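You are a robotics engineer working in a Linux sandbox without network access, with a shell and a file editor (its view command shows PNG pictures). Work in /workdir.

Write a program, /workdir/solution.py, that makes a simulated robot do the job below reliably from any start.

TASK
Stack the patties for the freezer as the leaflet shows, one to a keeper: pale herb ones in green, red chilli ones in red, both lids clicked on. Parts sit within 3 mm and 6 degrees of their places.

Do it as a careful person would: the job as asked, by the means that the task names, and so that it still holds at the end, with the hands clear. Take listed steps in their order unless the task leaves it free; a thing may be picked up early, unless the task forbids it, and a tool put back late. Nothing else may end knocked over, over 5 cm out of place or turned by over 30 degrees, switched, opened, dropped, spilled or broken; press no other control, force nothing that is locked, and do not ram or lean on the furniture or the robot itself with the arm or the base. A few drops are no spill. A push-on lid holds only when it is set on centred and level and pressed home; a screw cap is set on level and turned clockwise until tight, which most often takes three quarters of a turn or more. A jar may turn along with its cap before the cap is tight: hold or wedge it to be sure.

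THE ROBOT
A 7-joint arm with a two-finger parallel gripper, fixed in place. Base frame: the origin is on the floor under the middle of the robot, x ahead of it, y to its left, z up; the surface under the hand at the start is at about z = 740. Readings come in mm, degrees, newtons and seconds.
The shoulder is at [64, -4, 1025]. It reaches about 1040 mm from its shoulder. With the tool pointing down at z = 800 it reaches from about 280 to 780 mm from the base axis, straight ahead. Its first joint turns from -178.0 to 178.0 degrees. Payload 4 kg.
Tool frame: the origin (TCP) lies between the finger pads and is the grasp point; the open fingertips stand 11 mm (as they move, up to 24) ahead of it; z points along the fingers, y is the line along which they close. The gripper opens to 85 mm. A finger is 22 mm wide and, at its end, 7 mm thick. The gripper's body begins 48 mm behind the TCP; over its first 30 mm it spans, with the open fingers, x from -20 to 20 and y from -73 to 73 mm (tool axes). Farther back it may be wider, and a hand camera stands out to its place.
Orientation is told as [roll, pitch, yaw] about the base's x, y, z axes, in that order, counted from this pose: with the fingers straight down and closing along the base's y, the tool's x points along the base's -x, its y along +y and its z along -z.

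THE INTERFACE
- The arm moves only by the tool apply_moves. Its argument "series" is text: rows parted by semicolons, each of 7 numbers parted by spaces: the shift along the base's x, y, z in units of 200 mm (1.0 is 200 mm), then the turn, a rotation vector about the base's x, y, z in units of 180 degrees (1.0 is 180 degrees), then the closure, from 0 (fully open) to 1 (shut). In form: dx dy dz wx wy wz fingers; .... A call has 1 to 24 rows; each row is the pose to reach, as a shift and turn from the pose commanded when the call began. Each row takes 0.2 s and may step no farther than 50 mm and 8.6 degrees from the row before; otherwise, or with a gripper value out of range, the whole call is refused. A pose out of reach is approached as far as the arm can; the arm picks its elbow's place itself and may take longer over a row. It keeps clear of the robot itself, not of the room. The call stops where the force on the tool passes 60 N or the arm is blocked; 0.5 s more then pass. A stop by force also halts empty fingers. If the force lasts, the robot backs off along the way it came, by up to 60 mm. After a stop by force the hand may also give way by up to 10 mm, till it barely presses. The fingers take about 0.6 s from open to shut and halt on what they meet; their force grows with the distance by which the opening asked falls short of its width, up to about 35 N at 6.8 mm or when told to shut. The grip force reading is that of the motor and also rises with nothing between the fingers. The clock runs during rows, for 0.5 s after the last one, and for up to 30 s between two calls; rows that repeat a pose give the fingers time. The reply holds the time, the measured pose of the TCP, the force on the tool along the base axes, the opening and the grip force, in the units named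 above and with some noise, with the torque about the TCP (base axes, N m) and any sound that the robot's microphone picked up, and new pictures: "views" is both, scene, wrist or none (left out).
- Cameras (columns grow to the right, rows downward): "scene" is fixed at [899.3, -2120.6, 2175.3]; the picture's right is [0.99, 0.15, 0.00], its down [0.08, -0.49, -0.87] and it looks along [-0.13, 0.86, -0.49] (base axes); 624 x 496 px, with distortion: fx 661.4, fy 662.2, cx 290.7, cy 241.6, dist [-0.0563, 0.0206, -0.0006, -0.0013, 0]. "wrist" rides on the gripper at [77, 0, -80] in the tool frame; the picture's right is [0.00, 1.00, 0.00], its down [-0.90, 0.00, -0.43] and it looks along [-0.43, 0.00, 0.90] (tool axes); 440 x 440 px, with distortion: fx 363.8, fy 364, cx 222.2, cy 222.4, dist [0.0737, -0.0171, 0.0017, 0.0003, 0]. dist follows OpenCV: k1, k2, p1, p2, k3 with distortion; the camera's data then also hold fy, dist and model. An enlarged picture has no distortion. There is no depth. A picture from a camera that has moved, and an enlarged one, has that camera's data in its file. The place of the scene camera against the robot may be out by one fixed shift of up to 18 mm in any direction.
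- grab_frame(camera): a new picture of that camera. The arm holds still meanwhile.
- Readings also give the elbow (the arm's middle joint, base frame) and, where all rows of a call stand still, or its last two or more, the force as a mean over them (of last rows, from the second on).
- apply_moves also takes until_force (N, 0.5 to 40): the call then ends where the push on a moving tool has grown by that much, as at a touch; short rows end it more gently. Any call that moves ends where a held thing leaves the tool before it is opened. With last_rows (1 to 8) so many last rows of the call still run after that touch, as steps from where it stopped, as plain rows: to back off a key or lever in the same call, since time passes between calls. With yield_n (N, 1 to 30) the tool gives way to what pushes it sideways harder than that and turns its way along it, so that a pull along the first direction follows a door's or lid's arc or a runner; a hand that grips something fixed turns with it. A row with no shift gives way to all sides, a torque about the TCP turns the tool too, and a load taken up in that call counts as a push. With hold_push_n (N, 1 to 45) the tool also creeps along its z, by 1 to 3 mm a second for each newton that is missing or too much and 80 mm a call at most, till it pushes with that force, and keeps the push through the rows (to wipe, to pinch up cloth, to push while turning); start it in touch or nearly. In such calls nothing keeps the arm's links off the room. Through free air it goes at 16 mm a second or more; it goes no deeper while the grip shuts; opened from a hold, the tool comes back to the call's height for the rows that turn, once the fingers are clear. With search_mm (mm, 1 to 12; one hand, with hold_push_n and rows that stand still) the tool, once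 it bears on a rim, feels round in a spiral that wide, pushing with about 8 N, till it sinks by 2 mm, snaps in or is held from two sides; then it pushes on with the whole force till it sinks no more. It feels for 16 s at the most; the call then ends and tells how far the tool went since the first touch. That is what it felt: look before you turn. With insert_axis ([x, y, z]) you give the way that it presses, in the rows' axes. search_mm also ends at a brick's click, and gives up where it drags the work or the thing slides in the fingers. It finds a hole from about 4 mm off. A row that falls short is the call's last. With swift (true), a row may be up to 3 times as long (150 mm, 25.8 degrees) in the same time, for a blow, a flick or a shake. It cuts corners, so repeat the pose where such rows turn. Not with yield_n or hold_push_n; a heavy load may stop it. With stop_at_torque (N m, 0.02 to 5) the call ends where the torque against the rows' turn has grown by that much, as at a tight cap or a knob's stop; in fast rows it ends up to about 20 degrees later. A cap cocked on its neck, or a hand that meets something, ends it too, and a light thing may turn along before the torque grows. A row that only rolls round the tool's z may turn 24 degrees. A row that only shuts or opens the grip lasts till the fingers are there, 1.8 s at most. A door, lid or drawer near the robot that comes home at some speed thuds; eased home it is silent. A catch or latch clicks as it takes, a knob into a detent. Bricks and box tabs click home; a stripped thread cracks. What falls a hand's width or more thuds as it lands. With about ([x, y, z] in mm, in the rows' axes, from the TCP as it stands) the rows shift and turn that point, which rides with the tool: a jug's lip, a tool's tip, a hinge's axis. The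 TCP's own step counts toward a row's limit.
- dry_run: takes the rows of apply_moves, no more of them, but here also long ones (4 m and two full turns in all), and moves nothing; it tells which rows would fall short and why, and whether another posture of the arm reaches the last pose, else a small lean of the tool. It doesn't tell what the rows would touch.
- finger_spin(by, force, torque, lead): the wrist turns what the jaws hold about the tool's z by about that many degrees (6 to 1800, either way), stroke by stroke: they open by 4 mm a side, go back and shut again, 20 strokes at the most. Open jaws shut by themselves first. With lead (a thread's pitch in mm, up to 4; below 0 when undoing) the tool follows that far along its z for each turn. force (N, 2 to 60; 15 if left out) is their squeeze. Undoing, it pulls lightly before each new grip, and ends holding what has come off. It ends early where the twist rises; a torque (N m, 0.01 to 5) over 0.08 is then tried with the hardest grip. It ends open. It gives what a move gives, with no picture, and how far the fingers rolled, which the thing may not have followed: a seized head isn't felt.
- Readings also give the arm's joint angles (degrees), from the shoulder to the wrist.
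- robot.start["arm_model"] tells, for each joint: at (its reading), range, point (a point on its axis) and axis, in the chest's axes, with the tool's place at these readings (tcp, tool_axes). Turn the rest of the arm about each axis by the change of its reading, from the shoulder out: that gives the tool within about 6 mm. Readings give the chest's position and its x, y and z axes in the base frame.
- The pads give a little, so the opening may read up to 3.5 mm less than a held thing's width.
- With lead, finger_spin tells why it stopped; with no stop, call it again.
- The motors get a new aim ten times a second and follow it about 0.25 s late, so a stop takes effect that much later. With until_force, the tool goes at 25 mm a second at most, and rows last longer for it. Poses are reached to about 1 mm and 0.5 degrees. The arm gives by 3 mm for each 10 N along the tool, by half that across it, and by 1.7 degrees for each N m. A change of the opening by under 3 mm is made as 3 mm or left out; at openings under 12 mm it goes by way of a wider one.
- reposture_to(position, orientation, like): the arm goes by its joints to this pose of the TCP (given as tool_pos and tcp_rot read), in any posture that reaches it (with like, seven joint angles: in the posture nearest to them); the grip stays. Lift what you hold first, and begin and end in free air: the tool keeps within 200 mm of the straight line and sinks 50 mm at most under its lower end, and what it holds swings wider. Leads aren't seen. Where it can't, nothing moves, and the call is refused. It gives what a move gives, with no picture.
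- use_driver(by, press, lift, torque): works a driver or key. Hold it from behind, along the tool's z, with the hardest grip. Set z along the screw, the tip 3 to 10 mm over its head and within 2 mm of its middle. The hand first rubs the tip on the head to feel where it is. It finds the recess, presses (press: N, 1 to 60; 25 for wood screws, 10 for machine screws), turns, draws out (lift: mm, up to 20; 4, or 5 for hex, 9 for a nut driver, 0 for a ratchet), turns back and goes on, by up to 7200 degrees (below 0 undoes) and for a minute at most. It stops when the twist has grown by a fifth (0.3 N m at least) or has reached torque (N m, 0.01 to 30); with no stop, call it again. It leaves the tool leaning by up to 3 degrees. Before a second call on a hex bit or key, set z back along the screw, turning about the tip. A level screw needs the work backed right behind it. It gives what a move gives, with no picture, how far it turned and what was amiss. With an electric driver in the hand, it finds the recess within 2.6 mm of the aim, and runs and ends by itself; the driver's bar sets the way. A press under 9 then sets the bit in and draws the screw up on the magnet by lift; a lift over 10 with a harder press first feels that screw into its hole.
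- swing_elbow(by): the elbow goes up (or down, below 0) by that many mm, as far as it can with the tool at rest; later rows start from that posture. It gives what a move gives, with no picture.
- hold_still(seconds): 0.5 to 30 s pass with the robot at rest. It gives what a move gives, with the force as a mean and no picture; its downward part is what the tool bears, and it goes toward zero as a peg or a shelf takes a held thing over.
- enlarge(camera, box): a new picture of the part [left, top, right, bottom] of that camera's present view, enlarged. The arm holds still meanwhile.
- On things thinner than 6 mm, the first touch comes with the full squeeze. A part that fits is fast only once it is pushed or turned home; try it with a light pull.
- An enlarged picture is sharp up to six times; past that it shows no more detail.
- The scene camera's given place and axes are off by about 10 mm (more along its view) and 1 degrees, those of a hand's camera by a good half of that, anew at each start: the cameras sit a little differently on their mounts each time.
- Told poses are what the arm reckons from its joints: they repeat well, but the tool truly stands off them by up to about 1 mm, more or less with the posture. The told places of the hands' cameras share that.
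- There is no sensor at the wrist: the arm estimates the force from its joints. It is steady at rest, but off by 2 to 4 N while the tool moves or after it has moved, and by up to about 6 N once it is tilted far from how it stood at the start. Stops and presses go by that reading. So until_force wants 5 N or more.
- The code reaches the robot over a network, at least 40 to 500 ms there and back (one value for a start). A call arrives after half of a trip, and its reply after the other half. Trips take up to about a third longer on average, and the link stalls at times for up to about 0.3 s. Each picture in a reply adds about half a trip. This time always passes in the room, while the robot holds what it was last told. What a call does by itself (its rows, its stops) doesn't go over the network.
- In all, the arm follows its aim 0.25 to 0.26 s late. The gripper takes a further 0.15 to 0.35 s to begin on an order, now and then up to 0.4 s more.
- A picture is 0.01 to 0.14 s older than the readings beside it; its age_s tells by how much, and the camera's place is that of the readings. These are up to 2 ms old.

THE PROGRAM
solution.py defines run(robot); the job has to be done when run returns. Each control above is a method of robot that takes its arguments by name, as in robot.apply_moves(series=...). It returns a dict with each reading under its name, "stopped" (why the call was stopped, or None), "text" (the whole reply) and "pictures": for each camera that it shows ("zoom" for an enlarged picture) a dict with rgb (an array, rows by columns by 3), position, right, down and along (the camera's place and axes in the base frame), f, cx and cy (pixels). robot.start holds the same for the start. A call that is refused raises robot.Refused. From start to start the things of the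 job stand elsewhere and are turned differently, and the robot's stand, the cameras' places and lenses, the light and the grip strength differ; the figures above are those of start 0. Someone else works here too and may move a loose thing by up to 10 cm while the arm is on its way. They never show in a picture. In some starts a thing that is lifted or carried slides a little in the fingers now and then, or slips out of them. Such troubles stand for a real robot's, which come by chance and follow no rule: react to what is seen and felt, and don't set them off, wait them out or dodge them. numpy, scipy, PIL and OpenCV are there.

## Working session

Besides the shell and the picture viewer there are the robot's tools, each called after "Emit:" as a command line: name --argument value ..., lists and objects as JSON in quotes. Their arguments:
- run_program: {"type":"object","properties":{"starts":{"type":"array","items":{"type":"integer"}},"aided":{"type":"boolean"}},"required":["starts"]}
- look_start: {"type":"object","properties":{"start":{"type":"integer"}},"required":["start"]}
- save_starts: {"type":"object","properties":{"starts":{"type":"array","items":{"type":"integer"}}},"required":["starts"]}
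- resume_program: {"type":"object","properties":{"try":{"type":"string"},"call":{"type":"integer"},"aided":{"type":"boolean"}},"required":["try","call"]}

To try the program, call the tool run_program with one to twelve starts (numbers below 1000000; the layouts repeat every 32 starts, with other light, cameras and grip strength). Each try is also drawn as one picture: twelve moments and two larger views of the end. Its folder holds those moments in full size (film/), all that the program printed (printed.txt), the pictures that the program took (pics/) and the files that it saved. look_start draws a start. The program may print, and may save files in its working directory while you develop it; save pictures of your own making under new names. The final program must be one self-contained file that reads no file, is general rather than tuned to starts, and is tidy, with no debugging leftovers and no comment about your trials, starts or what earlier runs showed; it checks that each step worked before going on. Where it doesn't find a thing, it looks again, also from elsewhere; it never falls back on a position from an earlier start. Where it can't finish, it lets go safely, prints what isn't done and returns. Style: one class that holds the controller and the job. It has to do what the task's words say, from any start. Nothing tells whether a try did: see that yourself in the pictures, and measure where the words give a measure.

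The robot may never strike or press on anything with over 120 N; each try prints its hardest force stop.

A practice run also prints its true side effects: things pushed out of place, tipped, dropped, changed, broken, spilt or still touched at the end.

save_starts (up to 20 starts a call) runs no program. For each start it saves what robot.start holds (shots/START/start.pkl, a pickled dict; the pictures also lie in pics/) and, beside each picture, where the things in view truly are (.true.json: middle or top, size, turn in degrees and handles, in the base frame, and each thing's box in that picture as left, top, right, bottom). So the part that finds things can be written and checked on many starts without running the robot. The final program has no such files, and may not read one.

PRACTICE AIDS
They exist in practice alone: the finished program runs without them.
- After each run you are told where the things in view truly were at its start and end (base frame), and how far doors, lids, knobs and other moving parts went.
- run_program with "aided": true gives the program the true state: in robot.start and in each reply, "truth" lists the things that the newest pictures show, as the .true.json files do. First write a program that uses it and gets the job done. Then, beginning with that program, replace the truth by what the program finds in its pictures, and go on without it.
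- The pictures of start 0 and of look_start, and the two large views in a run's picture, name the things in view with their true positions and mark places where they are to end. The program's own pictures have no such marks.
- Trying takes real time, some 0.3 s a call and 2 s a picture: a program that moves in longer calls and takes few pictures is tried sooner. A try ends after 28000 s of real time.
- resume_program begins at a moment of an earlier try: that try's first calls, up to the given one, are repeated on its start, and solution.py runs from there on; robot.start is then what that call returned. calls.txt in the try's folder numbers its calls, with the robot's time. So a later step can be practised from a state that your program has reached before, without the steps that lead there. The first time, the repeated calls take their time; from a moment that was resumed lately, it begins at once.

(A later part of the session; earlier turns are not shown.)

```bash
cd /workdir && sed -n 400,900p src/b_robot.py
```

```text
                elif -3 < righted < 43 and (apart(rim, SHOULDER) < 600 or reachable(rim + 85 * UP, attitude(bearing(rim), righted))):
                    cost = righted
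                else:
                    continue
                if reachable(position, axes) and reachable(position + 70 * UP, axes):
                    room = sum(self.clearance(position, axes, margin, grip_for(thing).opening, thing) > 0.8
                               for margin in (0, 2, 4, 7, 11))
                    if room:
                        options.append((cost + (90, 50, 25, 8, 0)[room - 1] + abs(turn) / 12, turn, lean))
        if not options:
            raise RuntimeError("the fingers cannot get at it")
        return min(options)[1:]

    def hover(self, thing, height):
        """Bring the open fingers to this height over where they will take the thing; gives the grasp and a picture."""
        grasp, self.opening = self.plan_grasp(thing), grip_for(thing).opening
        position, axes = grasp_pose(thing, *grasp)
        return grasp, self.travel(position + height * UP, axes, look=True)

    def descend_on(self, thing, overview):
        """Lower the open fingers round a thing; tells whether it was there and nothing was in their way."""
        grasp, view = self.hover(thing, 50)
        free = fit([view, overview], thing.kind, thing.colour, thing.top, thing.axis, ANY_POSE)
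        if not convincing(free):
            return False
        if abs(middle(free) - middle(thing))[2] > 3 or slant(free.axis) > (10 if thing.kind == "patty" else 4):
            thing.top, thing.axis = free.top, free.axis
            grasp, view = self.hover(thing, 50)
        if not self.still_there(view, thing):
            return False
        position, axes = grasp_pose(thing, *grasp)
        height = 45 if slant(thing.axis) > 8 else grip_for(thing).depth + 8
        if self.still_there(self.go(position + height * UP, axes, look=True), thing):
            position, axes = grasp_pose(thing, *grasp)
            self.go(np.array([*position[:2], self.position[2]]), axes)
            if not self.feel_down(self.position[2] - position[2]):
                return True
        self.rise(50)
        return False

    def approach(self, kind, colour):
        """Bring the open fingers round such a thing; it may be moved meanwhile, so keep looking."""
        place = self.stacks[colour]
        for _ in range(6):
            self.search(kind, colour)
            thing = min(self.loose(kind, colour), key=lambda thing: apart(thing.top, place) - 10 * slant(thing.axis))
            self.opening, self.mishap, place = 85.0, thing.top, thing.top
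            overview = self.look_at(place, 240)
            self.observe(overview)
            thing = min(self.loose(kind, colour), key=lambda thing: apart(thing.top, place), default=None)
            if thing and apart(thing.top, place) < 60:
                if self.descend_on(thing, overview):
                    self.mishap = None
                    return thing
                self.forget(thing)
        raise RuntimeError("it could not be approached")

    def grip_softly(self):
        """Close on a patty just enough to hold it: any further, and the jaws squeeze with a force that dents."""
        squeeze = GRIPS["patty"].squeeze
        for attempt in range(30):
            self.set_fingers(squeeze)
            force = self.reply["finger_force"]
            self.reply = self.robot.hold_still(seconds=0.5)
            force = (force + self.reply["finger_force"]) / 2
            if max(0.75 - 0.05 * attempt, 0.5) < force < 8:
                return
            if force < 0.3 and attempt > 7:
                squeeze -= 0.25
            self.set_fingers(GRIPS["patty"].opening)
        raise RuntimeError("the fingers get no hold on it")

    def pick(self, kind, colour):
        """Take such a thing and lift it; tells whether it was lying overturned."""
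        thing = self.approach(kind, colour)
        grip, self.snapped = grip_for(thing), False
        if kind == "patty":
            self.grip_softly()
        else:
            self.set_fingers(grip.squeeze)
            if abs(self.reply["grip_width"] - grip.width) > 2.5:
                raise RuntimeError("the fingers closed to the wrong width")
        freedom = (5, 5, 0, 0, 0, 0) if slant(thing.axis) < 1 else (4, 4, 2, 8, 8, 8)
        gripped = fit([self.look()], kind, colour, thing.top, thing.axis, freedom)
        if gripped.match < 0.55:
            raise RuntimeError("it is not between the fingers")
        self.forget(thing)
        top, axis = self.axes.inv().apply([gripped.top - self.position, gripped.axis])
        self.held = Record(kind=kind, colour=colour, grip=grip, top=top, axis=unit(axis * [1, 0, 1]))
        self.check_held(self.rise(25, look=True))
        return slant(thing.axis) > OVERTURNED

    def check_held(self, view):
        """Measure how the thing sits in the fingers now; tells whether it has slid."""
        held = self.held
        if self.reply["grip_width"] < held.grip.width - 4:
            self.held = None
            raise RuntimeError("it has gone from the fingers")
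        top, axis = self.position + self.axes.apply(held.top), self.axes.apply(held.axis)
        still, slid = (fit([view], held.kind, held.colour, top, axis, freedom, self.axes.as_matrix())
                       for freedom in ((0.8, 0.5, 1.2, 0, 1, 0), (8, 0.5, 8, 0, 4 if held.kind == "patty" else 14, 0)))
        if max(still.match, slid.match) < 0.55:
            raise RuntimeError("it is no longer held properly")
        if slid.score < (1.7 if held.kind == "patty" else 1.35) * still.score:
            return False
        held.top, held.axis = self.axes.inv().apply([slid.top - self.position, slid.axis])
        return True

    # ------------------------------------------------------------ setting down

    def carry_pose(self, place, turn):
        """The tool's pose that holds the load level with the middle of its underside at place."""
        axes = attitude(bearing(place) + turn)
        axes = upright(axes.apply(self.held.axis)).inv() * axes
        return place + SHAPES[self.held.kind].height * UP - axes.apply(self.held.top), axes

    def viewpoint(self, rim, turn):
        """Where the load has to be for the camera to see the rim past it."""
        return rim + 22 * UP - 62 * direction(bearing(rim) + turn)

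    def plan_delivery(self, rim):
        options = []
        for turn in TURNS:
            seated, waiting = self.carry_pose(rim, turn), self.carry_pose(self.viewpoint(rim, turn), turn)
            if reachable(*seated) and reachable(*waiting) and reachable(seated[0] + 40 * UP, seated[1]):
                lift = max(0, 10 - self.clearance(*waiting, 8))
                room = self.clearance(seated[0] + 22 * UP, seated[1], 12, self.held.grip.opening, loaded=False)
                over = any(0 < apart(other, rim) and apart(other, self.viewpoint(rim, turn)) < 75 for other in self.stacks.values())
                options.append((lift + 10 * max(0, 20 - room) + 15 * over + abs(turn) / 10, turn, lift))
        if not options:
            raise RuntimeError("the stack is out of reach")
        return min(options)[1:]

    def sight_rim(self, view, colour, reach):
        """Measure the uppermost rim of a stack anew; tells how far it has moved, or None if it is not there."""
        rim, kind = self.stacks[colour], "rim" if self.done[colour] else "ring"
        for place in [rim] + candidates(view, kind, colour, rim[2], rim, reach):
            found = fit([view], kind, colour, place)
            if found.seen > 0.45 and found.match > 0.63 and tint_share(view, kind, colour, found.top) > 0.6:
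                self.stacks[colour] = np.array([*found.top[:2], rim[2]])
                return apart(found.top, rim)
        return None

    def find_stacks(self):
        """Look for both stacks from farther off, in case the holder has been moved."""
        for colour in COLOURS:
            if self.done[colour] < len(STEPS):
                self.sight_rim(self.look_at(self.stacks[colour], 300), colour, 130)

    def line_up(self):
        """Bring the load to just above its stack; gives the hand's turn there."""
        colour = self.held.colour
        for _ in range(5):
            turn, lift = self.plan_delivery(self.stacks[colour])
            view = self.travel(*self.carry_pose(self.viewpoint(self.stacks[colour], turn) + lift * UP, turn), look=True)
            self.check_held(view)
            moved = self.sight_rim(view, colour, 50)
            if moved is None:
                self.find_stacks()
            elif moved < 4:
                over = self.stacks[colour]
                self.check_held(self.follow([self.carry_pose(over + (22 + lift) * UP, turn),
                                             self.carry_pose(over + 10 * UP, turn)], look=True))
                return turn
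        raise RuntimeError("the stack's rim was not found")

    def underside(self):
        held = self.held
        return self.position + self.axes.apply(held.top - held.axis * SHAPES[held.kind].height)

    def seat(self):
        """Lower a keeper or lid until it has gone into the rim below."""
        for nudge in ((0, 0, 0), (0, 0, 0), (1.2, 0, 0), (-0.6, 1, 0), (-0.6, -1, 0)):
            turn = self.line_up()
            rim = self.stacks[self.held.colour]
            for _ in range(2):
                self.go(*self.carry_pose(rim + nudge + 3 * UP, turn))
            self.feel_down(NESTING + 9, stride=1.0, force=6)
            self.check_held(self.look())
            if self.underside()[2] < rim[2] - 2:
                return
            self.rise(20)
        raise RuntimeError("it does not go into the rim")

    def click(self):
        """Press the lid harder and harder until it is heard to snap home; tells whether it did."""
        start, depth = self.position[2], 0.0
        while not self.snapped and depth < 40 and self.reply["contact_force"][2] < 50:
            self.send([(-UP * row, np.zeros(3)) for row in (1.5, 3.0)])
            depth += 3
        self.send([(UP * (depth - (start - self.position[2])), np.zeros(3))])
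        return self.snapped

    def lower_patty(self):
        """Dip the patty into its keeper until the fingers, which do not fit inside, are just over the rim."""
        for _ in range(3):
            turn = self.line_up()
            rim = self.stacks[self.held.colour]
            position, axes = self.carry_pose(rim + 3 * UP, turn)
            for _ in range(2):
                self.go(position, axes)
            lowest = min((position + axes.apply(finger))[:, 2].min() for finger in finger_points(GRIPS["patty"].width))
            self.feel_down(lowest - rim[2] - 1.5, stride=1.5, force=6)
            if not self.check_held(self.look()):
                return
            self.rise(20)

    def release(self):
        opening, self.held = self.held.grip.opening, None
        self.set_fingers(opening)

    def stand_on_table(self):
        """Set the load down on a free spot of the table, as nearly upright as the hand can turn it."""
        held, shape = self.held, SHAPES[self.held.kind]
        lean, options = best_lean(held.axis)[0], []
        hull = np.concatenate([cylinder(held.top - start * held.axis, held.axis, radius, end - start)
                               for radius, start, end in shape.blocks])
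        for spot in self.spots:
            room = sum(self.skyline(spot, margin) == TABLE for margin in (45, 60, 80))
            for turn in TURNS[::2] if room else ():
                axes = attitude(bearing(spot) + turn, lean)
                position = spot - axes.apply(middle(held)) * [1, 1, 0] - axes.apply(hull)[:, 2].min() * UP
                if (reachable(position, axes) and reachable(position + 80 * UP, axes)
                        and self.clearance(position, axes, 20, held.grip.opening, loaded=False) > 1):
                    options.append((apart(spot, self.position) - 150 * room + abs(turn), len(options), position, axes))
        if not options:
            raise RuntimeError("there is no free spot on the table")
        position, axes = min(options)[2:]
        self.travel(position + 25 * UP, axes)
        self.go(position + 6 * UP, axes)
        self.feel_down(5.5 if held.kind == "patty" else 12, stride=1.5, force=6)
        self.mishap = self.position
        self.release()
        self.rise(70)

    def clear_hand(self):
        """Leave the hand empty and free."""
        self.mishap = self.position
        if self.held:
            try:
                self.stand_on_table()
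                return
            except (RuntimeError, self.robot.Refused):
                if self.held:
                    self.feel_down(min(self.clearance(self.position, self.axes, 0) - 1, 90))
        self.held = None
        self.set_fingers(min(self.reply["grip_width"] + 14, 85))
        self.rise(60)

    def centre_patty(self, colour):
        """Close the fingers just over the rim from three sides, so that a patty caught on it drops in."""
        rim = self.stacks[colour]
        lean = next((lean for lean in range(0, 43, 6) if reachable(rim + 60 * UP, attitude(bearing(rim), lean))), 42)
        for turn in (0, 60, -60):
            axes = attitude(bearing(rim) + turn, lean)
            tips = axes.apply(np.concatenate(finger_points(53)))
            position = rim - axes.apply([0, 0, fingertip(53)]) * [1, 1, 0] + (2 - tips[:, 2].min()) * UP
            if reachable(position, axes) and self.clearance(position, axes, 3, 85) > 1:
                self.opening = 85.0
                self.travel(position + 35 * UP, axes)
                if not self.feel_down(35, force=5):
                    self.set_fingers(54)
                    self.set_fingers(85)
                self.rise(35)

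    # ------------------------------------------------------------ the job

    def in_place(self, view, kind, colour):
        """Whether the picture shows such a thing sitting properly on top of its stack."""
        rim = self.stacks[colour]
        if kind == "patty":
            edge = fit([view], "rim", colour, rim)
            patty = fit([view], kind, colour, edge.top - PATTY_DEPTH * UP)
            return (convincing(edge) and apart(patty.top, edge.top) < 4 and tint_share(view, "rim", colour, edge.top) > 0.85
                    and tint_share(view, kind, colour, patty.top) > 0.4)
        top = rim + (SHAPES[kind].height - NESTING) * UP
        found, askew = (fit([view], kind, colour, top, UP, freedom) for freedom in ((2.5, 2.5, 1.5, 0, 0, 0), (4, 4, 6, 8, 8, 0)))
        if not convincing(found) or askew.score > 1.2 * found.score:
            return False
        if kind == "keeper":
            self.stacks[colour] = np.array([*found.top[:2], top[2]])
        return kind == "keeper" or self.snapped

    def arrived(self, kind, colour):
        """After trouble, look at the stack from above: the thing may have ended up in its place."""
        view = self.look_at(self.stacks[colour], 200)
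        if self.in_place(view, kind, colour):
            return True
        if kind == "patty" and tint_share(view, kind, colour, self.stacks[colour] + 15 * UP) > 0.4:
            self.centre_patty(colour)
            return self.in_place(self.look_at(self.stacks[colour], 200), kind, colour)
        return False

    def add(self, kind, colour):
        """Put one more thing on a stack, trying again where it fails."""
        for _ in range(10):
            self.search(kind, colour)
            try:
                if self.pick(kind, colour):
                    self.stand_on_table()
                    continue
                if kind == "patty":
                    self.lower_patty()
                else:
                    self.seat()
                if kind == "lid" and not self.click():
                    raise RuntimeError("it did not click")
                self.release()
                if self.in_place(self.rise(65, look=True), kind, colour):
                    return
                raise RuntimeError("it does not sit properly")
            except (RuntimeError, self.robot.Refused) as trouble:
                print(f"{name(kind, colour)}: {trouble}")
                self.clear_hand()
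                if self.arrived(kind, colour):
                    return
        raise RuntimeError(f"gave up on the {name(kind, colour)}")

    def work(self):
        try:
            self.survey()
            for kind in STEPS:
                for colour in COLOURS:
                    self.add(kind, colour)
                    self.done[colour] += 1
            print("Both stacks are filled and closed.")
        except (RuntimeError, self.robot.Refused) as trouble:
            missing = [name(kind, colour) for colour in COLOURS for kind in STEPS[self.done[colour]:]]
            print(f"Stopped: {trouble}. Not stacked: {', '.join(missing)}.")
            self.clear_hand()
        self.rise(80)


def run(robot):
    PattyStacker(robot).work()
```

```bash
cd /workdir && cat dev/drops.py dev/trace.py dev/mkdrop.sh dev/build.sh dev/sum.sh dev/mix.py; ls runs | tail -30
```

```text
# ---- development: drop things on purpose to exercise the recovery
import os as _os
_PLAN = PLAN_PLACEHOLDER
_lu = PattyStacker.line_up
def _lu2(self):
    h = self.held; key = (h.colour, self.done[h.colour])
    plan = _PLAN.pop(key, None)
    if plan:
        mode, args = plan[0], plan[1:]
        rim = self.stacks[h.colour]
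        if mode == 'rim':      # over the stack, off centre
            off, ang, up = args
            self.travel(*self.carry_pose(rim + off * direction(bearing(rim) + ang) + up * UP, 0))
        elif mode == 'table':  # leaning, from some height where it was picked
            lean, up = args
            self.rise(up)
            axes = attitude(bearing(self.position), lean)
            self.go(self.position, axes)
        self.opening = min(self.held.grip.width + 14, 85); self.held = None
        self.send([(np.zeros(3), np.zeros(3))] * 4)
        r = self.look()
        _note('DROPPED', key, plan, [(t['name'], t['centre'], t['tilt']) for t in self.reply['truth'] if t['name'] == name(h.kind, h.colour) and (t['tilt'] or apart(t['centre'], self.position) < 90)])
        raise RuntimeError('it slipped out of the fingers')
    return _lu(self)
PattyStacker.line_up = _lu2


# ---- development recorder
import pickle, time as _time
_real_run = run
def _slim(r):
    r=dict(r)
    if r.get('pictures'): r['pictures']={c:{k:v for k,v in p.items() if k!='rgb'} for c,p in r['pictures'].items()}
    return r
class _Rec:
    def __init__(s, robot):
        s.r=robot; s.start=robot.start; s.Refused=robot.Refused; s.log=[('start',{},_slim(robot.start))]; s.notes=[]
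    def __getattr__(s, k):
        def f(**kw):
            r=getattr(s.r,k)(**kw); s.log.append((k,kw,_slim(r)))
            if r.get('stopped') and 'until_force' not in kw or 'heard' in r.get('text',''): _note('EVENT',r.get('stopped'),[l for l in r['text'].split('\n') if 'heard' in l],r['tool_pos'],r['contact_force'])
            return r
        return f
_REC=None
def _note(*a):
    _REC.notes.append('%4d t%5.0f '%(len(_REC.log)-1,_REC.log[-1][2].get('time',0))+' '.join(str(x) for x in a))
def _fmt(x):
    if isinstance(x,np.ndarray): return str(np.round(x,1).tolist())
    if isinstance(x,float): return '%.2f'%x
    if isinstance(x,Record):
        if hasattr(x,'kind'): return '<%s %s %s tilt%.0f%s>'%(x.colour,x.kind,_fmt(x.top),slant(x.axis),' m%.2f s%.2f'%(x.match,x.seen) if hasattr(x,'match') else '')
        return '<>'
    if isinstance(x,(tuple,list)): return '('+','.join(_fmt(y) for y in x)+')'
    return str(x)
def _wrap(n,extra=None):
    g=getattr(PattyStacker,n,None)
    if g is None: return
    def f(self,*a,**k):
        try: r=g(self,*a,**k)
        except Exception as e: _note(n,'RAISED',repr(e)[:150]); raise
        _note(n,_fmt(a),'->',_fmt(r),extra(self) if extra else ''); return r
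    setattr(PattyStacker,n,f)
def _truth(self):
    h=self.held; t=[t for t in self.reply.get('truth') or [] if t['name']==name(h.kind,h.colour)]
    if not t: return ''
    c=self.position+self.axes.apply(h.top-h.axis*SHAPES[h.kind].height/2); t=min(t,key=lambda t:np.linalg.norm(c-t['centre']))
    return 'err '+_fmt(c-t['centre'])+' tilt %.0f/%d'%(slant(self.axes.apply(h.axis)),t['tilt'])
for _n in ('plan_grasp','plan_delivery','sight_rim','in_place','click','find_stacks','stand_on_table','clear_hand','centre_patty','arrived','pick'): _wrap(_n)
def _near(self,t):
    T=[x for x in self.reply.get('truth') or [] if x['name']==name(t.kind,t.colour)]
    if not T: return ''
    x=min(T,key=lambda x:np.linalg.norm(middle(t)-x['centre'])); return 'err %s tilt %.0f/%s'%(_fmt(middle(t)-x['centre']),slant(t.axis),x.get('tilt'))
_ap=PattyStacker.approach
def _ap2(self,*a):
    t=_ap(self,*a); _note('approach',_fmt(t),_near(self,t)); return t
PattyStacker.approach=_ap2
_st=PattyStacker.still_there
def _st2(self,v,t):
    r=_st(self,v,t)
    if not r: _note('not there',_fmt(t))
    return r
PattyStacker.still_there=_st2
_se=PattyStacker.search
def _se2(self,*a):
    n=len(_REC.log); _se(self,*a)
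    if len(_REC.log)>n: _note('search',a,'calls',len(_REC.log)-n,' '.join(_fmt(t) for t in self.loose(*a)))
PattyStacker.search=_se2
_ex=PattyStacker.examine
def _ex2(self,*a):
    n=len(self.things); _ex(self,*a); _note('examine',_fmt(a),' '.join(_fmt(t)+_near(self,t) for t in self.things[n:]))
PattyStacker.examine=_ex2
import builtins as _b
def print(*a): _b.print(*a); _note('PRINT',*a)
_wrap('check_held',lambda s:'w%.1f f%.1f '%(s.reply['grip_width'],s.reply['finger_force'])+_truth(s))
_wrap('seat',lambda s:'depth %.1f'%(s.underside()[2]-s.stacks[s.held.colour][2]))
_wrap('grip_softly',lambda s:'asked %.2f f%.1f'%(s.opening,s.reply['finger_force']))
_wrap('calibrate',lambda s:_fmt(s.mount)+_fmt(list(s.stacks.values())))
_wrap('survey',lambda s:' '.join(_fmt(t) for t in s.plates+s.things)+' leaflet %s %.0f %.0f'%(_fmt(s.leaflet.foot),s.leaflet.facing,s.leaflet.score)+_fmt(s.gains))
_wrap('add',lambda s:'elbow %s joints %s'%(s.reply['elbow'],[round(j) for j in s.reply['joint angles']]))
_ch=PattyStacker.check_held
def _ch2(self,*a,**k):
    h=self.held; _REC.log[-1][2]['held']=dict(kind=h.kind,colour=h.colour,top=h.top.copy(),axis=h.axis.copy(),mount=self.mount,gains=self.gains,stacks=dict(self.stacks))
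    return _ch(self,*a,**k)
PattyStacker.check_held=_ch2
def run(robot):
    global _REC
    _REC=_Rec(robot)
    try: _real_run(_REC)
    finally:
        open('notes.txt','w').write('\n'.join(_REC.notes)+'\n')
        pickle.dump(_REC.log,open('trace.pkl','wb'))
cd /workdir; sh dev/build.sh dev; sed "s/PLAN_PLACEHOLDER/$1/" dev/drops.py >> solution.py
cd /workdir; cat src/a_vision.py src/b_robot.py > solution.py; [ "$1" = dev ] && cat dev/trace.py >> solution.py; python3 -c "import ast;ast.parse(open('/workdir/solution.py').read())"; wc -l solution.py
cd /workdir/runs; for d in $1_start*; do echo "== $d $(tail -1 $d/printed.txt)"; grep -h "not there\|search\|examine\|EVENT\|RAISED\|PRINT\|check_held (<>) -> True\|find_stacks\|stand_on\|centre_patty\|-> None$" $d/notes.txt | grep -v "heard: snap\|Both stacks" | cut -c1-${2:-200} | head -${3:-30}; done
"""mix.py cols run:call ..."""
import sys; sys.path.insert(0,'/workdir/dev')
from load import *
ims=[];L={}
for a in sys.argv[2:]:
    run,c=a.split(':'); log=L.setdefault(run,None) or load(run); L[run]=log
    for i in c.split(','):
        i=int(i)
        while 'wrist' not in (log[i][2].get('pictures') or {}): i+=1
        im=cv2.imread(log[i][2]['pictures']['wrist']['file']); im=cv2.resize(im,(330,330),interpolation=cv2.INTER_AREA); cv2.putText(im,'%s:%d'%(run,i),(2,14),0,0.45,(0,255,255),1); ims.append(im)
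c=int(sys.argv[1])
while len(ims)%c: ims.append(np.zeros_like(ims[0]))
cv2.imwrite('/tmp/s.png',np.vstack([np.hstack(ims[i:i+c]) for i in range(0,len(ims),c)]))
025_start6
025_start7
025_start8
025_start9
026_start0
026_start1
026_start2
026_start3
027_start10
027_start3
027_start4
027_start5
027_start6
027_start7
027_start8
027_start9
028_start11
028_start12
028_start13
028_start14
028_start15
028_start34
028_start35
028_start42
029_start15
029_start34
029_start45
030_start36
030_start38
030_start45
```

View /workdir/start0/pics/000_scene.png

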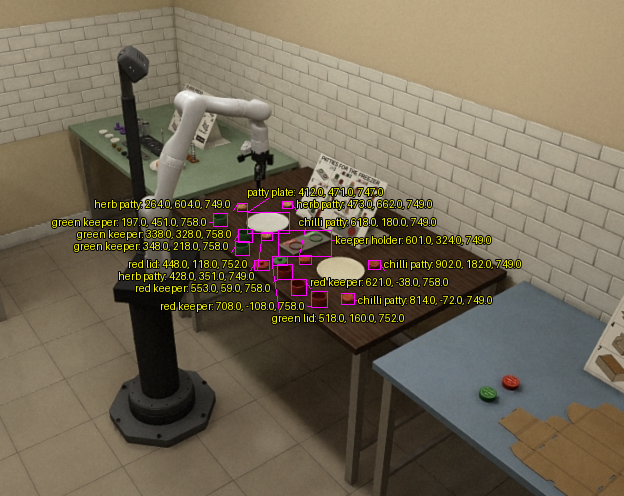

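```bash
cd /workdir && for s in 36 38 45; do echo "=== $s"; cut -c1-220 runs/030_start$s/notes.txt | grep -v "check_held (<>) -> False\|plan_delivery" | head -70; done; tail -3 solution.py; grep -n "^_PLAN" solution.py
```

```text
=== 36
  14 t   54 calibrate ([596.3, 236.0, 758.0],((<>,<green ring [557.2, 281.7, 744.7] tilt0 m0.92 s0.60>),(<>,<red ring [643.5, 209.7, 759.1] tilt0 m1.00 s1.00>),(<>,<green ring [552.0, 274.9, 750.2] tilt0 m1.00 s1.00>),(<
  14 t   54 survey () -> None <None plate [481.6, 458.4, 753.0] tilt0 m1.00 s1.00> <None plate [822.8, 78.8, 753.0] tilt0 m1.00 s0.90> <red keeper [614.8, 50.2, 776.0] tilt0 m0.99 s1.00> <green keeper [315.1, 320.5, 776.
  15 t   69 plan_grasp (<green keeper [394.0, 257.0, 776.0] tilt0 m1.00 s1.00>) -> (0,0) 
  19 t   78 approach <green keeper [393.4, 256.7, 776.0] tilt0 m1.00 s1.00> err [-1.6, -0.3, -0.0] tilt 0/0
  22 t   82 pick (keeper,green) -> False 
  26 t   90 DROPPED ('green', 0) ('table', 78, 45) [('green keeper', [416.0, 272.0, 758.0], 0)]
  26 t   90 seat RAISED RuntimeError('it slipped out of the fingers')
  26 t   90 PRINT green keeper: it slipped out of the fingers
  28 t   92 clear_hand () -> None 
  29 t   95 in_place (<>,keeper,green) -> False 
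  29 t   95 arrived (keeper,green) -> False 
  30 t   99 search ('keeper', 'green') calls 1 <green keeper [415.8, 272.2, 776.0] tilt0 m1.00 s1.00> <green keeper [315.2, 320.4, 776.0] tilt0 m0.97 s1.00> <green keeper [216.1, 485.0, 776.0] tilt0 m0.97 s1.00>
  31 t  102 plan_grasp (<green keeper [415.7, 272.6, 776.0] tilt0 m1.00 s1.00>) -> (0,0) 
  35 t  111 approach <green keeper [415.7, 272.0, 776.0] tilt0 m1.00 s1.00> err [-0.3, 0.0, -0.0] tilt 0/0
  38 t  115 pick (keeper,green) -> False 
  39 t  118 sight_rim (<>,green,50) -> 0.35 
  44 t  127 seat () -> None depth -5.8
  46 t  131 in_place (<>,keeper,green) -> True 
  46 t  131 add (keeper,green) -> None elbow [331.0, 121.8, 1323.1] joints [25, 45, -7, 76, 6, 59, -4]
  47 t  134 plan_grasp (<red keeper [614.3, 50.0, 776.0] tilt0 m1.00 s1.00>) -> (0,0) 
  51 t  143 approach <red keeper [614.4, 50.0, 776.0] tilt0 m1.00 s1.00> err [-0.6, 1.0, -0.0] tilt 0/0
  54 t  148 pick (keeper,red) -> False 
  55 t  151 sight_rim (<>,red,50) -> 0.26 
  60 t  160 seat () -> None depth -5.9
  62 t  164 in_place (<>,keeper,red) -> True 
  62 t  164 add (keeper,red) -> None elbow [373.9, 93.9, 1289.1] joints [18, 51, -4, 63, 3, 66, -2]
  63 t  168 plan_grasp (<green patty [447.8, 409.8, 765.8] tilt0 m1.00 s1.00>) -> (0,0) 
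  67 t  176 approach <green patty [448.3, 410.6, 765.8] tilt0 m1.00 s1.00> err [-0.7, 0.6, 1.3] tilt 0/2
  68 t  178 EVENT stopped in row 1: the held thing left the tool; the commanded pose is now the measured one [] [448.4, 410.5, 775.7] [0.5, -0.3, -0.5]
  75 t  187 grip_softly () -> None asked 49.40 f1.2
  77 t  190 pick (patty,green) -> False 
  78 t  194 sight_rim (<>,green,50) -> 0.49 
  85 t  205 in_place (<>,patty,green) -> True 
  85 t  205 add (patty,green) -> None elbow [323.1, 120.0, 1330.0] joints [26, 44, -7, 74, 5, 63, -3]
  86 t  208 plan_grasp (<red patty [773.9, 222.3, 759.0] tilt0 m1.00 s1.00>) -> (0,12) 
  90 t  216 approach <red patty [773.9, 222.5, 759.0] tilt0 m1.00 s1.00> err [-1.1, 0.5, 0.5] tilt 0/0
  95 t  223 grip_softly () -> None asked 49.40 f1.0
  97 t  226 pick (patty,red) -> False 
 101 t  234 DROPPED ('red', 1) ('table', 75, 45) [('chilli patty', [856.0, 246.0, 749.0], 0)]
 101 t  234 PRINT chilli patty: it slipped out of the fingers
 103 t  236 clear_hand () -> None 
 104 t  240 in_place (<>,patty,red) -> False 
 104 t  240 arrived (patty,red) -> False 
 105 t  244 search ('patty', 'red') calls 1 <red patty [634.7, 357.6, 759.0] tilt0 m1.00 s1.00> <red patty [910.2, 162.2, 759.0] tilt0 m1.00 s1.00> <red patty [855.3, 247.1, 759.0] tilt0 m1.00 s1.00>
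 106 t  248 plan_grasp (<red patty [635.0, 357.1, 759.0] tilt0 m1.00 s1.00>) -> (0,0) 
 110 t  256 approach <red patty [635.0, 357.1, 759.0] tilt0 m1.00 s1.00> err [0.0, 0.1, 0.5] tilt 0/0
 115 t  263 grip_softly () -> None asked 49.40 f1.1
 117 t  266 pick (patty,red) -> False 
 118 t  269 sight_rim (<>,red,50) -> 0.32 
 125 t  280 in_place (<>,patty,red) -> True 
 125 t  280 add (patty,red) -> None elbow [368.0, 96.0, 1294.1] joints [18, 50, -4, 60, 3, 70, -2]
 126 t  284 plan_grasp (<green keeper [315.2, 320.0, 776.0] tilt0 m1.00 s1.00>) -> (0,0) 
 130 t  293 approach <green keeper [315.1, 319.9, 776.0] tilt0 m1.00 s1.00> err [-0.9, -0.1, -0.0] tilt 0/0
 133 t  298 pick (keeper,green) -> False 
 136 t  304 DROPPED ('green', 2) ('rim', 36, 90, 22) [('green keeper', [551.0, 275.0, 770.0], 0), ('green keeper', [494.0, 358.0, 768.0], 157)]
 136 t  304 seat RAISED RuntimeError('it slipped out of the fingers')
 136 t  304 PRINT green keeper: it slipped out of the fingers
 138 t  307 clear_hand () -> None 
 139 t  310 in_place (<>,keeper,green) -> False 
 139 t  310 arrived (keeper,green) -> False 
 140 t  312 search ('keeper', 'green') calls 1 <green keeper [216.1, 485.0, 776.0] tilt0 m0.97 s1.00> <green keeper [493.6, 356.2, 776.0] tilt0 m0.86 s1.00>
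 141 t  316 plan_grasp (<green keeper [493.8, 354.6, 776.0] tilt0 m0.86 s1.00>) -> (0,0) 
 143 t  323 search ('keeper', 'green') calls 1 <green keeper [216.1, 485.0, 776.0] tilt0 m0.97 s1.00> <green keeper [493.6, 356.8, 776.0] tilt0 m0.78 s1.00>
 144 t  326 plan_grasp (<green keeper [493.7, 354.8, 776.0] tilt0 m0.78 s1.00>) -> (0,0) 
 146 t  333 search ('keeper', 'green') calls 1 <green keeper [216.1, 485.0, 776.0] tilt0 m0.97 s1.00> <green keeper [493.6, 355.7, 776.0] tilt0 m0.79 s1.00>
 147 t  336 plan_grasp (<green keeper [493.3, 354.7, 776.0] tilt0 m0.79 s1.00>) -> (0,0) 
 149 t  343 search ('keeper', 'green') calls 1 <green keeper [216.1, 485.0, 776.0] tilt0 m0.97 s1.00> <green keeper [493.8, 356.6, 776.0] tilt0 m0.79 s1.00>
 150 t  346 plan_grasp (<green keeper [494.1, 354.3, 776.0] tilt0 m0.79 s1.00>) -> (0,0) 
 152 t  354 search ('keeper', 'green') calls 1 <green keeper [216.1, 485.0, 776.0] tilt0 m0.97 s1.00> <green keeper [493.5, 356.2, 776.0] tilt0 m0.81 s1.00>
 153 t  357 plan_grasp (<green keeper [493.4, 354.7, 776.0] tilt0 m0.81 s1.00>) -> (0,0) 
=== 38
  14 t   49 calibrate ([565.4, 333.3, 758.0],((<>,<green ring [528.5, 373.0, 763.5] tilt0 m0.98 s1.00>),(<>,<red ring [602.9, 294.0, 765.2] tilt0 m0.99 s1.00>),(<>,<green ring [530.1, 376.4, 754.3] tilt0 m1.00 s1.00>),(<
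  14 t   49 survey () -> None <None plate [424.8, 535.0, 753.0] tilt0 m1.00 s1.00> <None plate [814.2, 122.1, 753.0] tilt0 m1.00 s1.00> <green keeper [369.2, 313.8, 776.0] tilt0 m1.00 s1.00> <red keeper [612.3, 108.4, 77
  15 t   64 plan_grasp (<green keeper [368.9, 313.7, 776.0] tilt0 m1.00 s1.00>) -> (0,0) 
  19 t   73 approach <green keeper [368.9, 314.1, 776.0] tilt0 m1.00 s1.00> err [0.9, 0.1, -0.0] tilt 0/0
  22 t   76 pick (keeper,green) -> False 
  26 t   83 DROPPED ('green', 0) ('table', 78, 45) [('green keeper', [401.0, 344.0, 758.0], 0)]
  26 t   83 seat RAISED RuntimeError('it slipped out of the fingers')
  26 t   83 PRINT green keeper: it slipped out of the fingers
  28 t   86 clear_hand () -> None 
  29 t   88 in_place (<>,keeper,green) -> False 
  29 t   88 arrived (keeper,green) -> False 
  30 t   92 search ('keeper', 'green') calls 1 <green keeper [401.2, 344.2, 776.0] tilt0 m1.00 s1.00> <green keeper [264.1, 490.4, 776.0] tilt0 m0.98 s1.00> <green keeper [284.5, 348.8, 776.0] tilt0 m0.83 s1.00>
  31 t   95 plan_grasp (<green keeper [401.3, 344.2, 776.0] tilt0 m1.00 s1.00>) -> (0,0) 
  35 t  103 approach <green keeper [401.0, 344.2, 776.0] tilt0 m1.00 s1.00> err [0.0, 0.2, -0.0] tilt 0/0
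  38 t  107 pick (keeper,green) -> False 
  39 t  109 sight_rim (<>,green,50) -> 0.67 
  44 t  118 seat () -> None depth -5.8
  46 t  121 in_place (<>,keeper,green) -> True 
  46 t  121 add (keeper,green) -> None elbow [302.0, 206.9, 1300.0] joints [42, 49, 8, 67, -6, 64, 5]
  47 t  124 plan_grasp (<red keeper [732.9, 254.3, 776.0] tilt0 m1.00 s1.00>) -> (0,6) 
  51 t  132 approach <red keeper [732.6, 254.4, 776.0] tilt0 m1.00 s1.00> err [0.6, 0.4, -0.0] tilt 0/0
  54 t  136 pick (keeper,red) -> False 
  55 t  139 sight_rim (<>,red,50) -> 0.16 
  60 t  148 seat () -> None depth -6.0
  62 t  151 in_place (<>,keeper,red) -> True 
  62 t  151 add (keeper,red) -> None elbow [331.2, 156.1, 1307.0] joints [31, 48, 6, 70, -6, 57, 4]
  63 t  154 plan_grasp (<green patty [619.1, 448.5, 759.0] tilt0 m1.00 s1.00>) -> (0,6) 
  67 t  161 approach <green patty [619.0, 448.8, 759.0] tilt0 m1.00 s1.00> err [1.0, 0.8, 0.5] tilt 0/0
  72 t  167 grip_softly () -> None asked 49.40 f1.0
  74 t  169 pick (patty,green) -> False 
  75 t  172 sight_rim (<>,green,50) -> 0.17 
  82 t  182 in_place (<>,patty,green) -> True 
  82 t  182 add (patty,green) -> None elbow [286.0, 180.9, 1331.1] joints [40, 43, 4, 75, -4, 56, 3]
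  83 t  186 plan_grasp (<red patty [875.6, 238.6, 759.0] tilt0 m1.00 s1.00>) -> (17,30) 
  87 t  193 approach <red patty [874.8, 238.1, 759.0] tilt0 m1.00 s1.00> err [-0.2, 0.1, 0.5] tilt 0/0
  89 t  196 grip_softly () -> None asked 49.40 f1.4
  91 t  198 pick (patty,red) -> False 
  95 t  205 DROPPED ('red', 1) ('table', 75, 45) [('chilli patty', [984.0, 201.0, 749.0], 180)]
  95 t  205 PRINT chilli patty: it slipped out of the fingers
  97 t  208 clear_hand () -> None 
  98 t  211 in_place (<>,patty,red) -> False 
  98 t  211 arrived (patty,red) -> False 
  99 t  215 search ('patty', 'red') calls 1 <red patty [708.7, -28.2, 759.0] tilt0 m1.00 s1.00> <red patty [985.3, 201.3, 759.0] tilt0 m1.00 s1.00> <red patty [790.1, 79.4, 764.0] tilt0 m1.00 s1.00>
 100 t  219 plan_grasp (<red patty [790.1, 79.6, 764.0] tilt0 m1.00 s1.00>) -> (0,12) 
 104 t  226 approach <red patty [790.0, 79.6, 764.0] tilt0 m1.00 s1.00> err [0.0, -0.4, 0.5] tilt 0/0
 106 t  229 grip_softly () -> None asked 49.40 f0.8
 108 t  231 pick (patty,red) -> False 
 109 t  235 sight_rim (<>,red,50) -> 0.35 
 116 t  245 in_place (<>,patty,red) -> True 
 116 t  245 add (patty,red) -> None elbow [272.0, 214.1, 1317.9] joints [46, 45, 35, 78, -32, 53, 22]
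 117 t  249 plan_grasp (<green keeper [284.5, 348.9, 776.0] tilt0 m1.00 s1.00>) -> (0,0) 
 121 t  257 approach <green keeper [284.5, 348.8, 776.0] tilt0 m1.00 s1.00> err [0.5, -0.2, -0.0] tilt 0/0
 124 t  261 pick (keeper,green) -> False 
 127 t  267 DROPPED ('green', 2) ('rim', 36, 90, 22) [('green keeper', [534.0, 370.0, 770.0], 0), ('green keeper', [488.0, 417.0, 765.0], 19)]
 127 t  267 seat RAISED RuntimeError('it slipped out of the fingers')
 127 t  267 PRINT green keeper: it slipped out of the fingers
 129 t  270 clear_hand () -> None 
 130 t  272 in_place (<>,keeper,green) -> False 
 130 t  272 arrived (keeper,green) -> False 
 131 t  275 search ('keeper', 'green') calls 1 <green keeper [264.1, 490.4, 776.0] tilt0 m0.98 s1.00> <green keeper [483.8, 422.1, 776.0] tilt0 m0.83 s1.00>
 132 t  278 plan_grasp (<green keeper [485.1, 420.0, 776.0] tilt0 m0.94 s1.00>) -> (-51,0) 
 133 t  282 plan_grasp (<green keeper [485.0, 420.6, 776.8] tilt7 m0.94 s1.00>) -> (-68,6) 
 134 t  285 not there <green keeper [485.0, 420.6, 776.8] tilt7 m0.94 s1.00>
 136 t  290 search ('keeper', 'green') calls 2 <green keeper [264.1, 490.4, 776.0] tilt0 m0.98 s1.00> <green keeper [484.9, 420.3, 776.0] tilt0 m0.94 s1.00>
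 137 t  293 plan_grasp (<green keeper [485.2, 420.1, 776.0] tilt0 m0.94 s1.00>) -> (-51,0) 
 139 t  301 search ('keeper', 'green') calls 1 <green keeper [264.1, 490.4, 776.0] tilt0 m0.98 s1.00> <green keeper [484.8, 420.5, 776.0] tilt0 m0.95 s1.00>
 140 t  304 plan_grasp (<green keeper [485.1, 419.9, 776.0] tilt0 m0.95 s1.00>) -> (-51,0) 
 141 t  310 plan_grasp (<green keeper [484.9, 420.5, 776.3] tilt7 m0.95 s1.00>) -> (-85,6) 
 142 t  313 not there <green keeper [484.9, 420.5, 776.3] tilt7 m0.95 s1.00>
 144 t  318 search ('keeper', 'green') calls 2 <green keeper [264.1, 490.4, 776.0] tilt0 m0.98 s1.00> <green keeper [485.0, 420.7, 776.0] tilt0 m0.95 s1.00>
=== 45
  14 t   48 calibrate ([463.1, 64.0, 758.0],((<>,<green ring [467.0, 121.4, 752.1] tilt0 m1.00 s1.00>),(<>,<red ring [457.9, 9.5, 755.4] tilt0 m1.00 s1.00>),(<>,<green ring [474.7, 119.5, 759.4] tilt0 m0.94 s1.00>),(<>,<
  14 t   48 survey () -> None <None plate [519.0, -206.0, 753.0] tilt0 m1.00 s0.91> <None plate [551.0, 299.6, 753.0] tilt0 m1.00 s1.00> <red keeper [620.5, 2.4, 776.0] tilt0 m0.98 s1.00> <green keeper [372.1, 321.5, 776
  15 t   63 plan_grasp (<green keeper [573.5, 101.6, 776.0] tilt0 m1.00 s1.00>) -> (0,0) 
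  19 t   71 approach <green keeper [573.8, 101.9, 776.0] tilt0 m1.00 s1.00> err [0.8, -0.1, -0.0] tilt 0/0
  22 t   74 pick (keeper,green) -> False 
  26 t   82 DROPPED ('green', 0) ('table', 78, 45) [('green keeper', [660.0, 121.0, 758.0], 0)]
  26 t   82 seat RAISED RuntimeError('it slipped out of the fingers')
  26 t   82 PRINT green keeper: it slipped out of the fingers
  28 t   85 clear_hand () -> None 
  29 t   86 arrived RAISED RuntimeError('the arm fell short of its aim')
  29 t   86 add RAISED RuntimeError('the arm fell short of its aim')
  29 t   86 PRINT Stopped: the arm fell short of its aim. Not stacked: green keeper, herb patty, green keeper, herb patty, green keeper, herb patty, green lid, red keeper, chilli patty, red keeper, chilli patty, red keep
  31 t   88 clear_hand () -> None 
        raise RuntimeError('it slipped out of the fingers')
    return _lu(self)
PattyStacker.line_up = _lu2
1254:_PLAN = {('green',0):('table',78,45),('red',1):('table',75,45),('green',2):('rim',36,90,22),('red',3):('rim',33,180,22),('red',4):('rim',34,180,15),('green',5):('rim',32,200,15),('green',6):('rim',34,180,15),('red',6):('table',80,60)}
```

```bash
cd /workdir && cut -c1-200 runs/030_start38/notes.txt | grep -v "check_held (<>) -> False\|plan_delivery" | sed -n 70,175p
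```

```text
 144 t  318 search ('keeper', 'green') calls 2 <green keeper [264.1, 490.4, 776.0] tilt0 m0.98 s1.00> <green keeper [485.0, 420.7, 776.0] tilt0 m0.95 s1.00>
 145 t  321 plan_grasp (<green keeper [485.4, 420.2, 776.0] tilt0 m0.95 s1.00>) -> (-51,0) 
 146 t  326 plan_grasp (<green keeper [484.6, 421.1, 780.2] tilt16 m0.95 s1.00>) -> (-70,12) 
 150 t  334 approach <green keeper [484.3, 420.9, 780.2] tilt16 m0.95 s1.00> err [-0.7, 0.0, -2.2] tilt 16/19
 153 t  338 pick (keeper,green) -> False 
 154 t  342 sight_rim (<>,green,50) -> 0.33 
 159 t  350 seat () -> None depth -2.1
 161 t  353 in_place (<>,keeper,green) -> False 
 161 t  353 PRINT green keeper: it does not sit properly
 163 t  356 clear_hand () -> None 
 164 t  358 in_place (<>,keeper,green) -> True 
 164 t  358 arrived (keeper,green) -> True 
 164 t  358 add (keeper,green) -> None elbow [179.0, 204.9, 1372.9] joints [62, 34, 35, 102, -36, 34, 32]
 165 t  362 plan_grasp (<red keeper [612.8, 108.6, 776.0] tilt0 m0.97 s1.00>) -> (0,0) 
 169 t  370 approach <red keeper [612.6, 108.7, 776.0] tilt0 m0.97 s1.00> err [0.6, 0.7, -0.0] tilt 0/0
 172 t  374 pick (keeper,red) -> False 
 173 t  378 sight_rim (<>,red,50) -> 1.06 
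 178 t  386 seat () -> None depth -5.9
 180 t  389 in_place (<>,keeper,red) -> True 
 180 t  389 add (keeper,red) -> None elbow [313.9, 231.1, 1267.8] joints [43, 54, 38, 58, -31, 77, 17]
 181 t  393 plan_grasp (<green patty [467.5, 511.1, 764.3] tilt0 m1.00 s1.00>) -> (0,0) 
 185 t  401 approach <green patty [467.3, 511.3, 764.3] tilt0 m1.00 s1.00> err [0.3, 1.3, 0.8] tilt 0/0
 187 t  403 grip_softly () -> None asked 49.40 f1.6
 189 t  405 pick (patty,green) -> False 
 190 t  409 sight_rim (<>,green,50) -> 0.71 
 197 t  419 in_place (<>,patty,green) -> True 
 197 t  419 add (patty,green) -> None elbow [250.9, 258.0, 1296.9] joints [55, 49, 37, 64, -28, 75, 18]
 198 t  423 plan_grasp (<red patty [708.9, -27.7, 759.0] tilt0 m1.00 s1.00>) -> (0,0) 
 202 t  430 approach <red patty [708.9, -27.4, 759.0] tilt0 m1.00 s1.00> err [0.9, 0.6, 0.5] tilt 0/0
 204 t  433 grip_softly () -> None asked 49.40 f1.5
 206 t  435 pick (patty,red) -> False 
 209 t  442 DROPPED ('red', 3) ('rim', 33, 180, 22) [('chilli patty', [608.0, 291.0, 770.0], 0), ('chilli patty', [984.0, 201.0, 749.0], 180), ('chilli patty', [430.0, 190.0, 749.0], 180)]
 209 t  442 PRINT chilli patty: it slipped out of the fingers
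 211 t  444 clear_hand () -> None 
 212 t  447 in_place (<>,patty,red) -> False 
 212 t  447 arrived (patty,red) -> False 
 213 t  449 search ('patty', 'red') calls 1 <red patty [429.7, 188.9, 759.0] tilt0 m1.00 s1.00> <red patty [985.3, 201.3, 759.0] tilt0 m1.00 s1.00>
 214 t  453 plan_grasp (<red patty [430.9, 189.8, 759.0] tilt0 m1.00 s1.00>) -> (0,0) 
 218 t  461 approach <red patty [430.9, 189.6, 759.0] tilt0 m1.00 s1.00> err [0.9, -0.4, 0.5] tilt 0/180
 262 t  513 grip_softly () -> None asked 48.40 f1.2
 264 t  515 pick (patty,red) -> False 
 265 t  518 sight_rim (<>,red,50) -> 0.37 
 272 t  528 in_place (<>,patty,red) -> True 
 272 t  528 add (patty,red) -> None elbow [316.9, 211.1, 1283.0] joints [41, 52, 32, 56, -25, 78, 14]
 273 t  533 plan_grasp (<green keeper [263.8, 490.9, 776.0] tilt0 m1.00 s1.00>) -> (0,0) 
 277 t  541 approach <green keeper [263.4, 490.8, 776.0] tilt0 m1.00 s1.00> err [0.4, -0.2, -0.0] tilt 0/0
 280 t  545 pick (keeper,green) -> False 
 281 t  548 sight_rim (<>,green,50) -> 1.03 
 286 t  557 seat () -> None depth -5.7
 288 t  560 in_place (<>,keeper,green) -> True 
 288 t  560 add (keeper,green) -> None elbow [262.0, 241.9, 1303.9] joints [51, 48, 30, 62, -22, 76, 14]
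 290 t  567 plan_grasp (<red keeper [804.4, -115.5, 776.0] tilt0 m1.00 s1.00>) -> (0,12) 
 294 t  575 approach <red keeper [804.0, -115.6, 776.0] tilt0 m1.00 s1.00> err [0.0, 0.4, -0.0] tilt 0/0
 297 t  580 pick (keeper,red) -> False 
 301 t  590 DROPPED ('red', 4) ('rim', 34, 180, 15) [('red keeper', [609.0, 292.0, 770.0], 0), ('red keeper', [609.0, 292.0, 800.0], 0), ('red keeper', [509.0, 218.0, 758.0], 180)]
 301 t  590 seat RAISED RuntimeError('it slipped out of the fingers')
 301 t  590 PRINT red keeper: it slipped out of the fingers
 303 t  592 clear_hand () -> None 
 304 t  594 in_place (<>,keeper,red) -> False 
 304 t  594 arrived (keeper,red) -> False 
 305 t  596 search ('keeper', 'red') calls 1 <red keeper [507.9, 216.0, 776.0] tilt0 m0.74 s1.00>
 306 t  600 plan_grasp (<red keeper [507.8, 216.6, 776.0] tilt0 m0.74 s1.00>) -> (-34,0) 
 307 t  604 plan_grasp (<red keeper [509.7, 217.8, 770.0] tilt0 m0.74 s1.00>) -> (-34,0) 
 311 t  611 approach <red keeper [509.7, 217.9, 770.0] tilt0 m0.74 s1.00> err [0.8, -0.0, -6.0] tilt 0/180
 313 t  614 pick RAISED RuntimeError('it is not between the fingers')
 313 t  614 PRINT red keeper: it is not between the fingers
 315 t  616 clear_hand () -> None 
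 316 t  620 in_place (<>,keeper,red) -> False 
 316 t  620 arrived (keeper,red) -> False 
 317 t  623 not there <red keeper [509.7, 217.9, 770.0] tilt0 m0.74 s1.00>
 318 t  625 search ('keeper', 'red') calls 1 <red keeper [508.0, 216.8, 776.0] tilt0 m0.71 s1.00>
 319 t  628 plan_grasp (<red keeper [509.3, 216.2, 776.0] tilt0 m0.71 s1.00>) -> (-34,0) 
 320 t  632 plan_grasp (<red keeper [510.1, 218.2, 769.9] tilt0 m0.71 s1.00>) -> (-34,0) 
 324 t  639 approach <red keeper [510.0, 218.2, 769.9] tilt0 m0.71 s1.00> err [1.1, 0.3, -6.1] tilt 0/180
 326 t  642 pick RAISED RuntimeError('it is not between the fingers')
 326 t  642 PRINT red keeper: it is not between the fingers
 328 t  644 clear_hand () -> None 
 329 t  648 in_place (<>,keeper,red) -> False 
 329 t  648 arrived (keeper,red) -> False 
 330 t  651 not there <red keeper [510.0, 218.2, 769.9] tilt0 m0.71 s1.00>
 331 t  653 search ('keeper', 'red') calls 1 <red keeper [509.0, 216.5, 776.0] tilt0 m0.72 s1.00>
 332 t  656 plan_grasp (<red keeper [509.3, 216.3, 776.0] tilt0 m0.72 s1.00>) -> (-34,0) 
 333 t  660 plan_grasp (<red keeper [510.2, 218.4, 770.2] tilt1 m0.72 s1.00>) -> (-34,0) 
 337 t  667 approach <red keeper [510.3, 218.4, 770.2] tilt1 m0.72 s1.00> 
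 340 t  671 pick (keeper,red) -> False 
 341 t  674 sight_rim (<>,red,50) -> 1.45 
 346 t  683 seat () -> None depth -5.3
 348 t  686 in_place (<>,keeper,red) -> False 
 348 t  686 PRINT red keeper: it does not sit properly
 350 t  688 clear_hand () -> None 
 351 t  691 in_place (<>,keeper,red) -> False 
 351 t  691 arrived (keeper,red) -> False 
 355 t  705 examine ([609.8, 292.2, 912.7],keeper,red) <red keeper [609.9, 292.0, 818.2] tilt179 m0.79 s1.00>err [0.8, 0.1, 0.2] tilt 179/180
 355 t  705 search ('keeper', 'red') calls 4 <red keeper [609.9, 292.0, 818.2] tilt179 m0.79 s1.00>
 356 t  713 not there <red keeper [609.9, 292.0, 818.2] tilt179 m0.79 s1.00>
 360 t  728 examine ([609.9, 292.0, 818.2],keeper,red) <red keeper [610.0, 291.9, 818.1] tilt180 m0.76 s1.00>err [0.9, -0.0, 0.1] tilt 180/180
 360 t  728 search ('keeper', 'red') calls 4 <red keeper [610.0, 291.9, 818.1] tilt180 m0.76 s1.00>
 361 t  736 not there <red keeper [610.0, 291.9, 818.1] tilt180 m0.76 s1.00>
 365 t  750 examine ([610.0, 291.9, 818.1],keeper,red) <red keeper [610.0, 291.9, 818.2] tilt179 m0.79 s1.00>err [0.8, -0.1, 0.2] tilt 179/180
 365 t  750 search ('keeper', 'red') calls 4 <red keeper [610.0, 291.9, 818.2] tilt179 m0.79 s1.00>
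 366 t  758 not there <red keeper [610.0, 291.9, 818.2] tilt179 m0.79 s1.00>
 370 t  773 examine ([610.0, 291.9, 818.2],keeper,red) <red keeper [610.1, 291.3, 818.0] tilt177 m0.84 s1.00>err [0.5, 0.1, -0.0] tilt 177/180
 370 t  773 search ('keeper', 'red') calls 4 <red keeper [610.1, 291.3, 818.0] tilt177 m0.84 s1.00>
 371 t  780 not there <red keeper [610.1, 291.3, 818.0] tilt177 m0.84 s1.00>
 375 t  795 examine ([610.1, 291.3, 818.0],keeper,red) <red keeper [609.8, 291.8, 818.0] tilt179 m0.77 s1.00>err [0.8, -0.1, 0.0] tilt 179/180
 375 t  795 search ('keeper', 'red') calls 4 <red keeper [609.8, 291.8, 818.0] tilt179 m0.77 s1.00>
```

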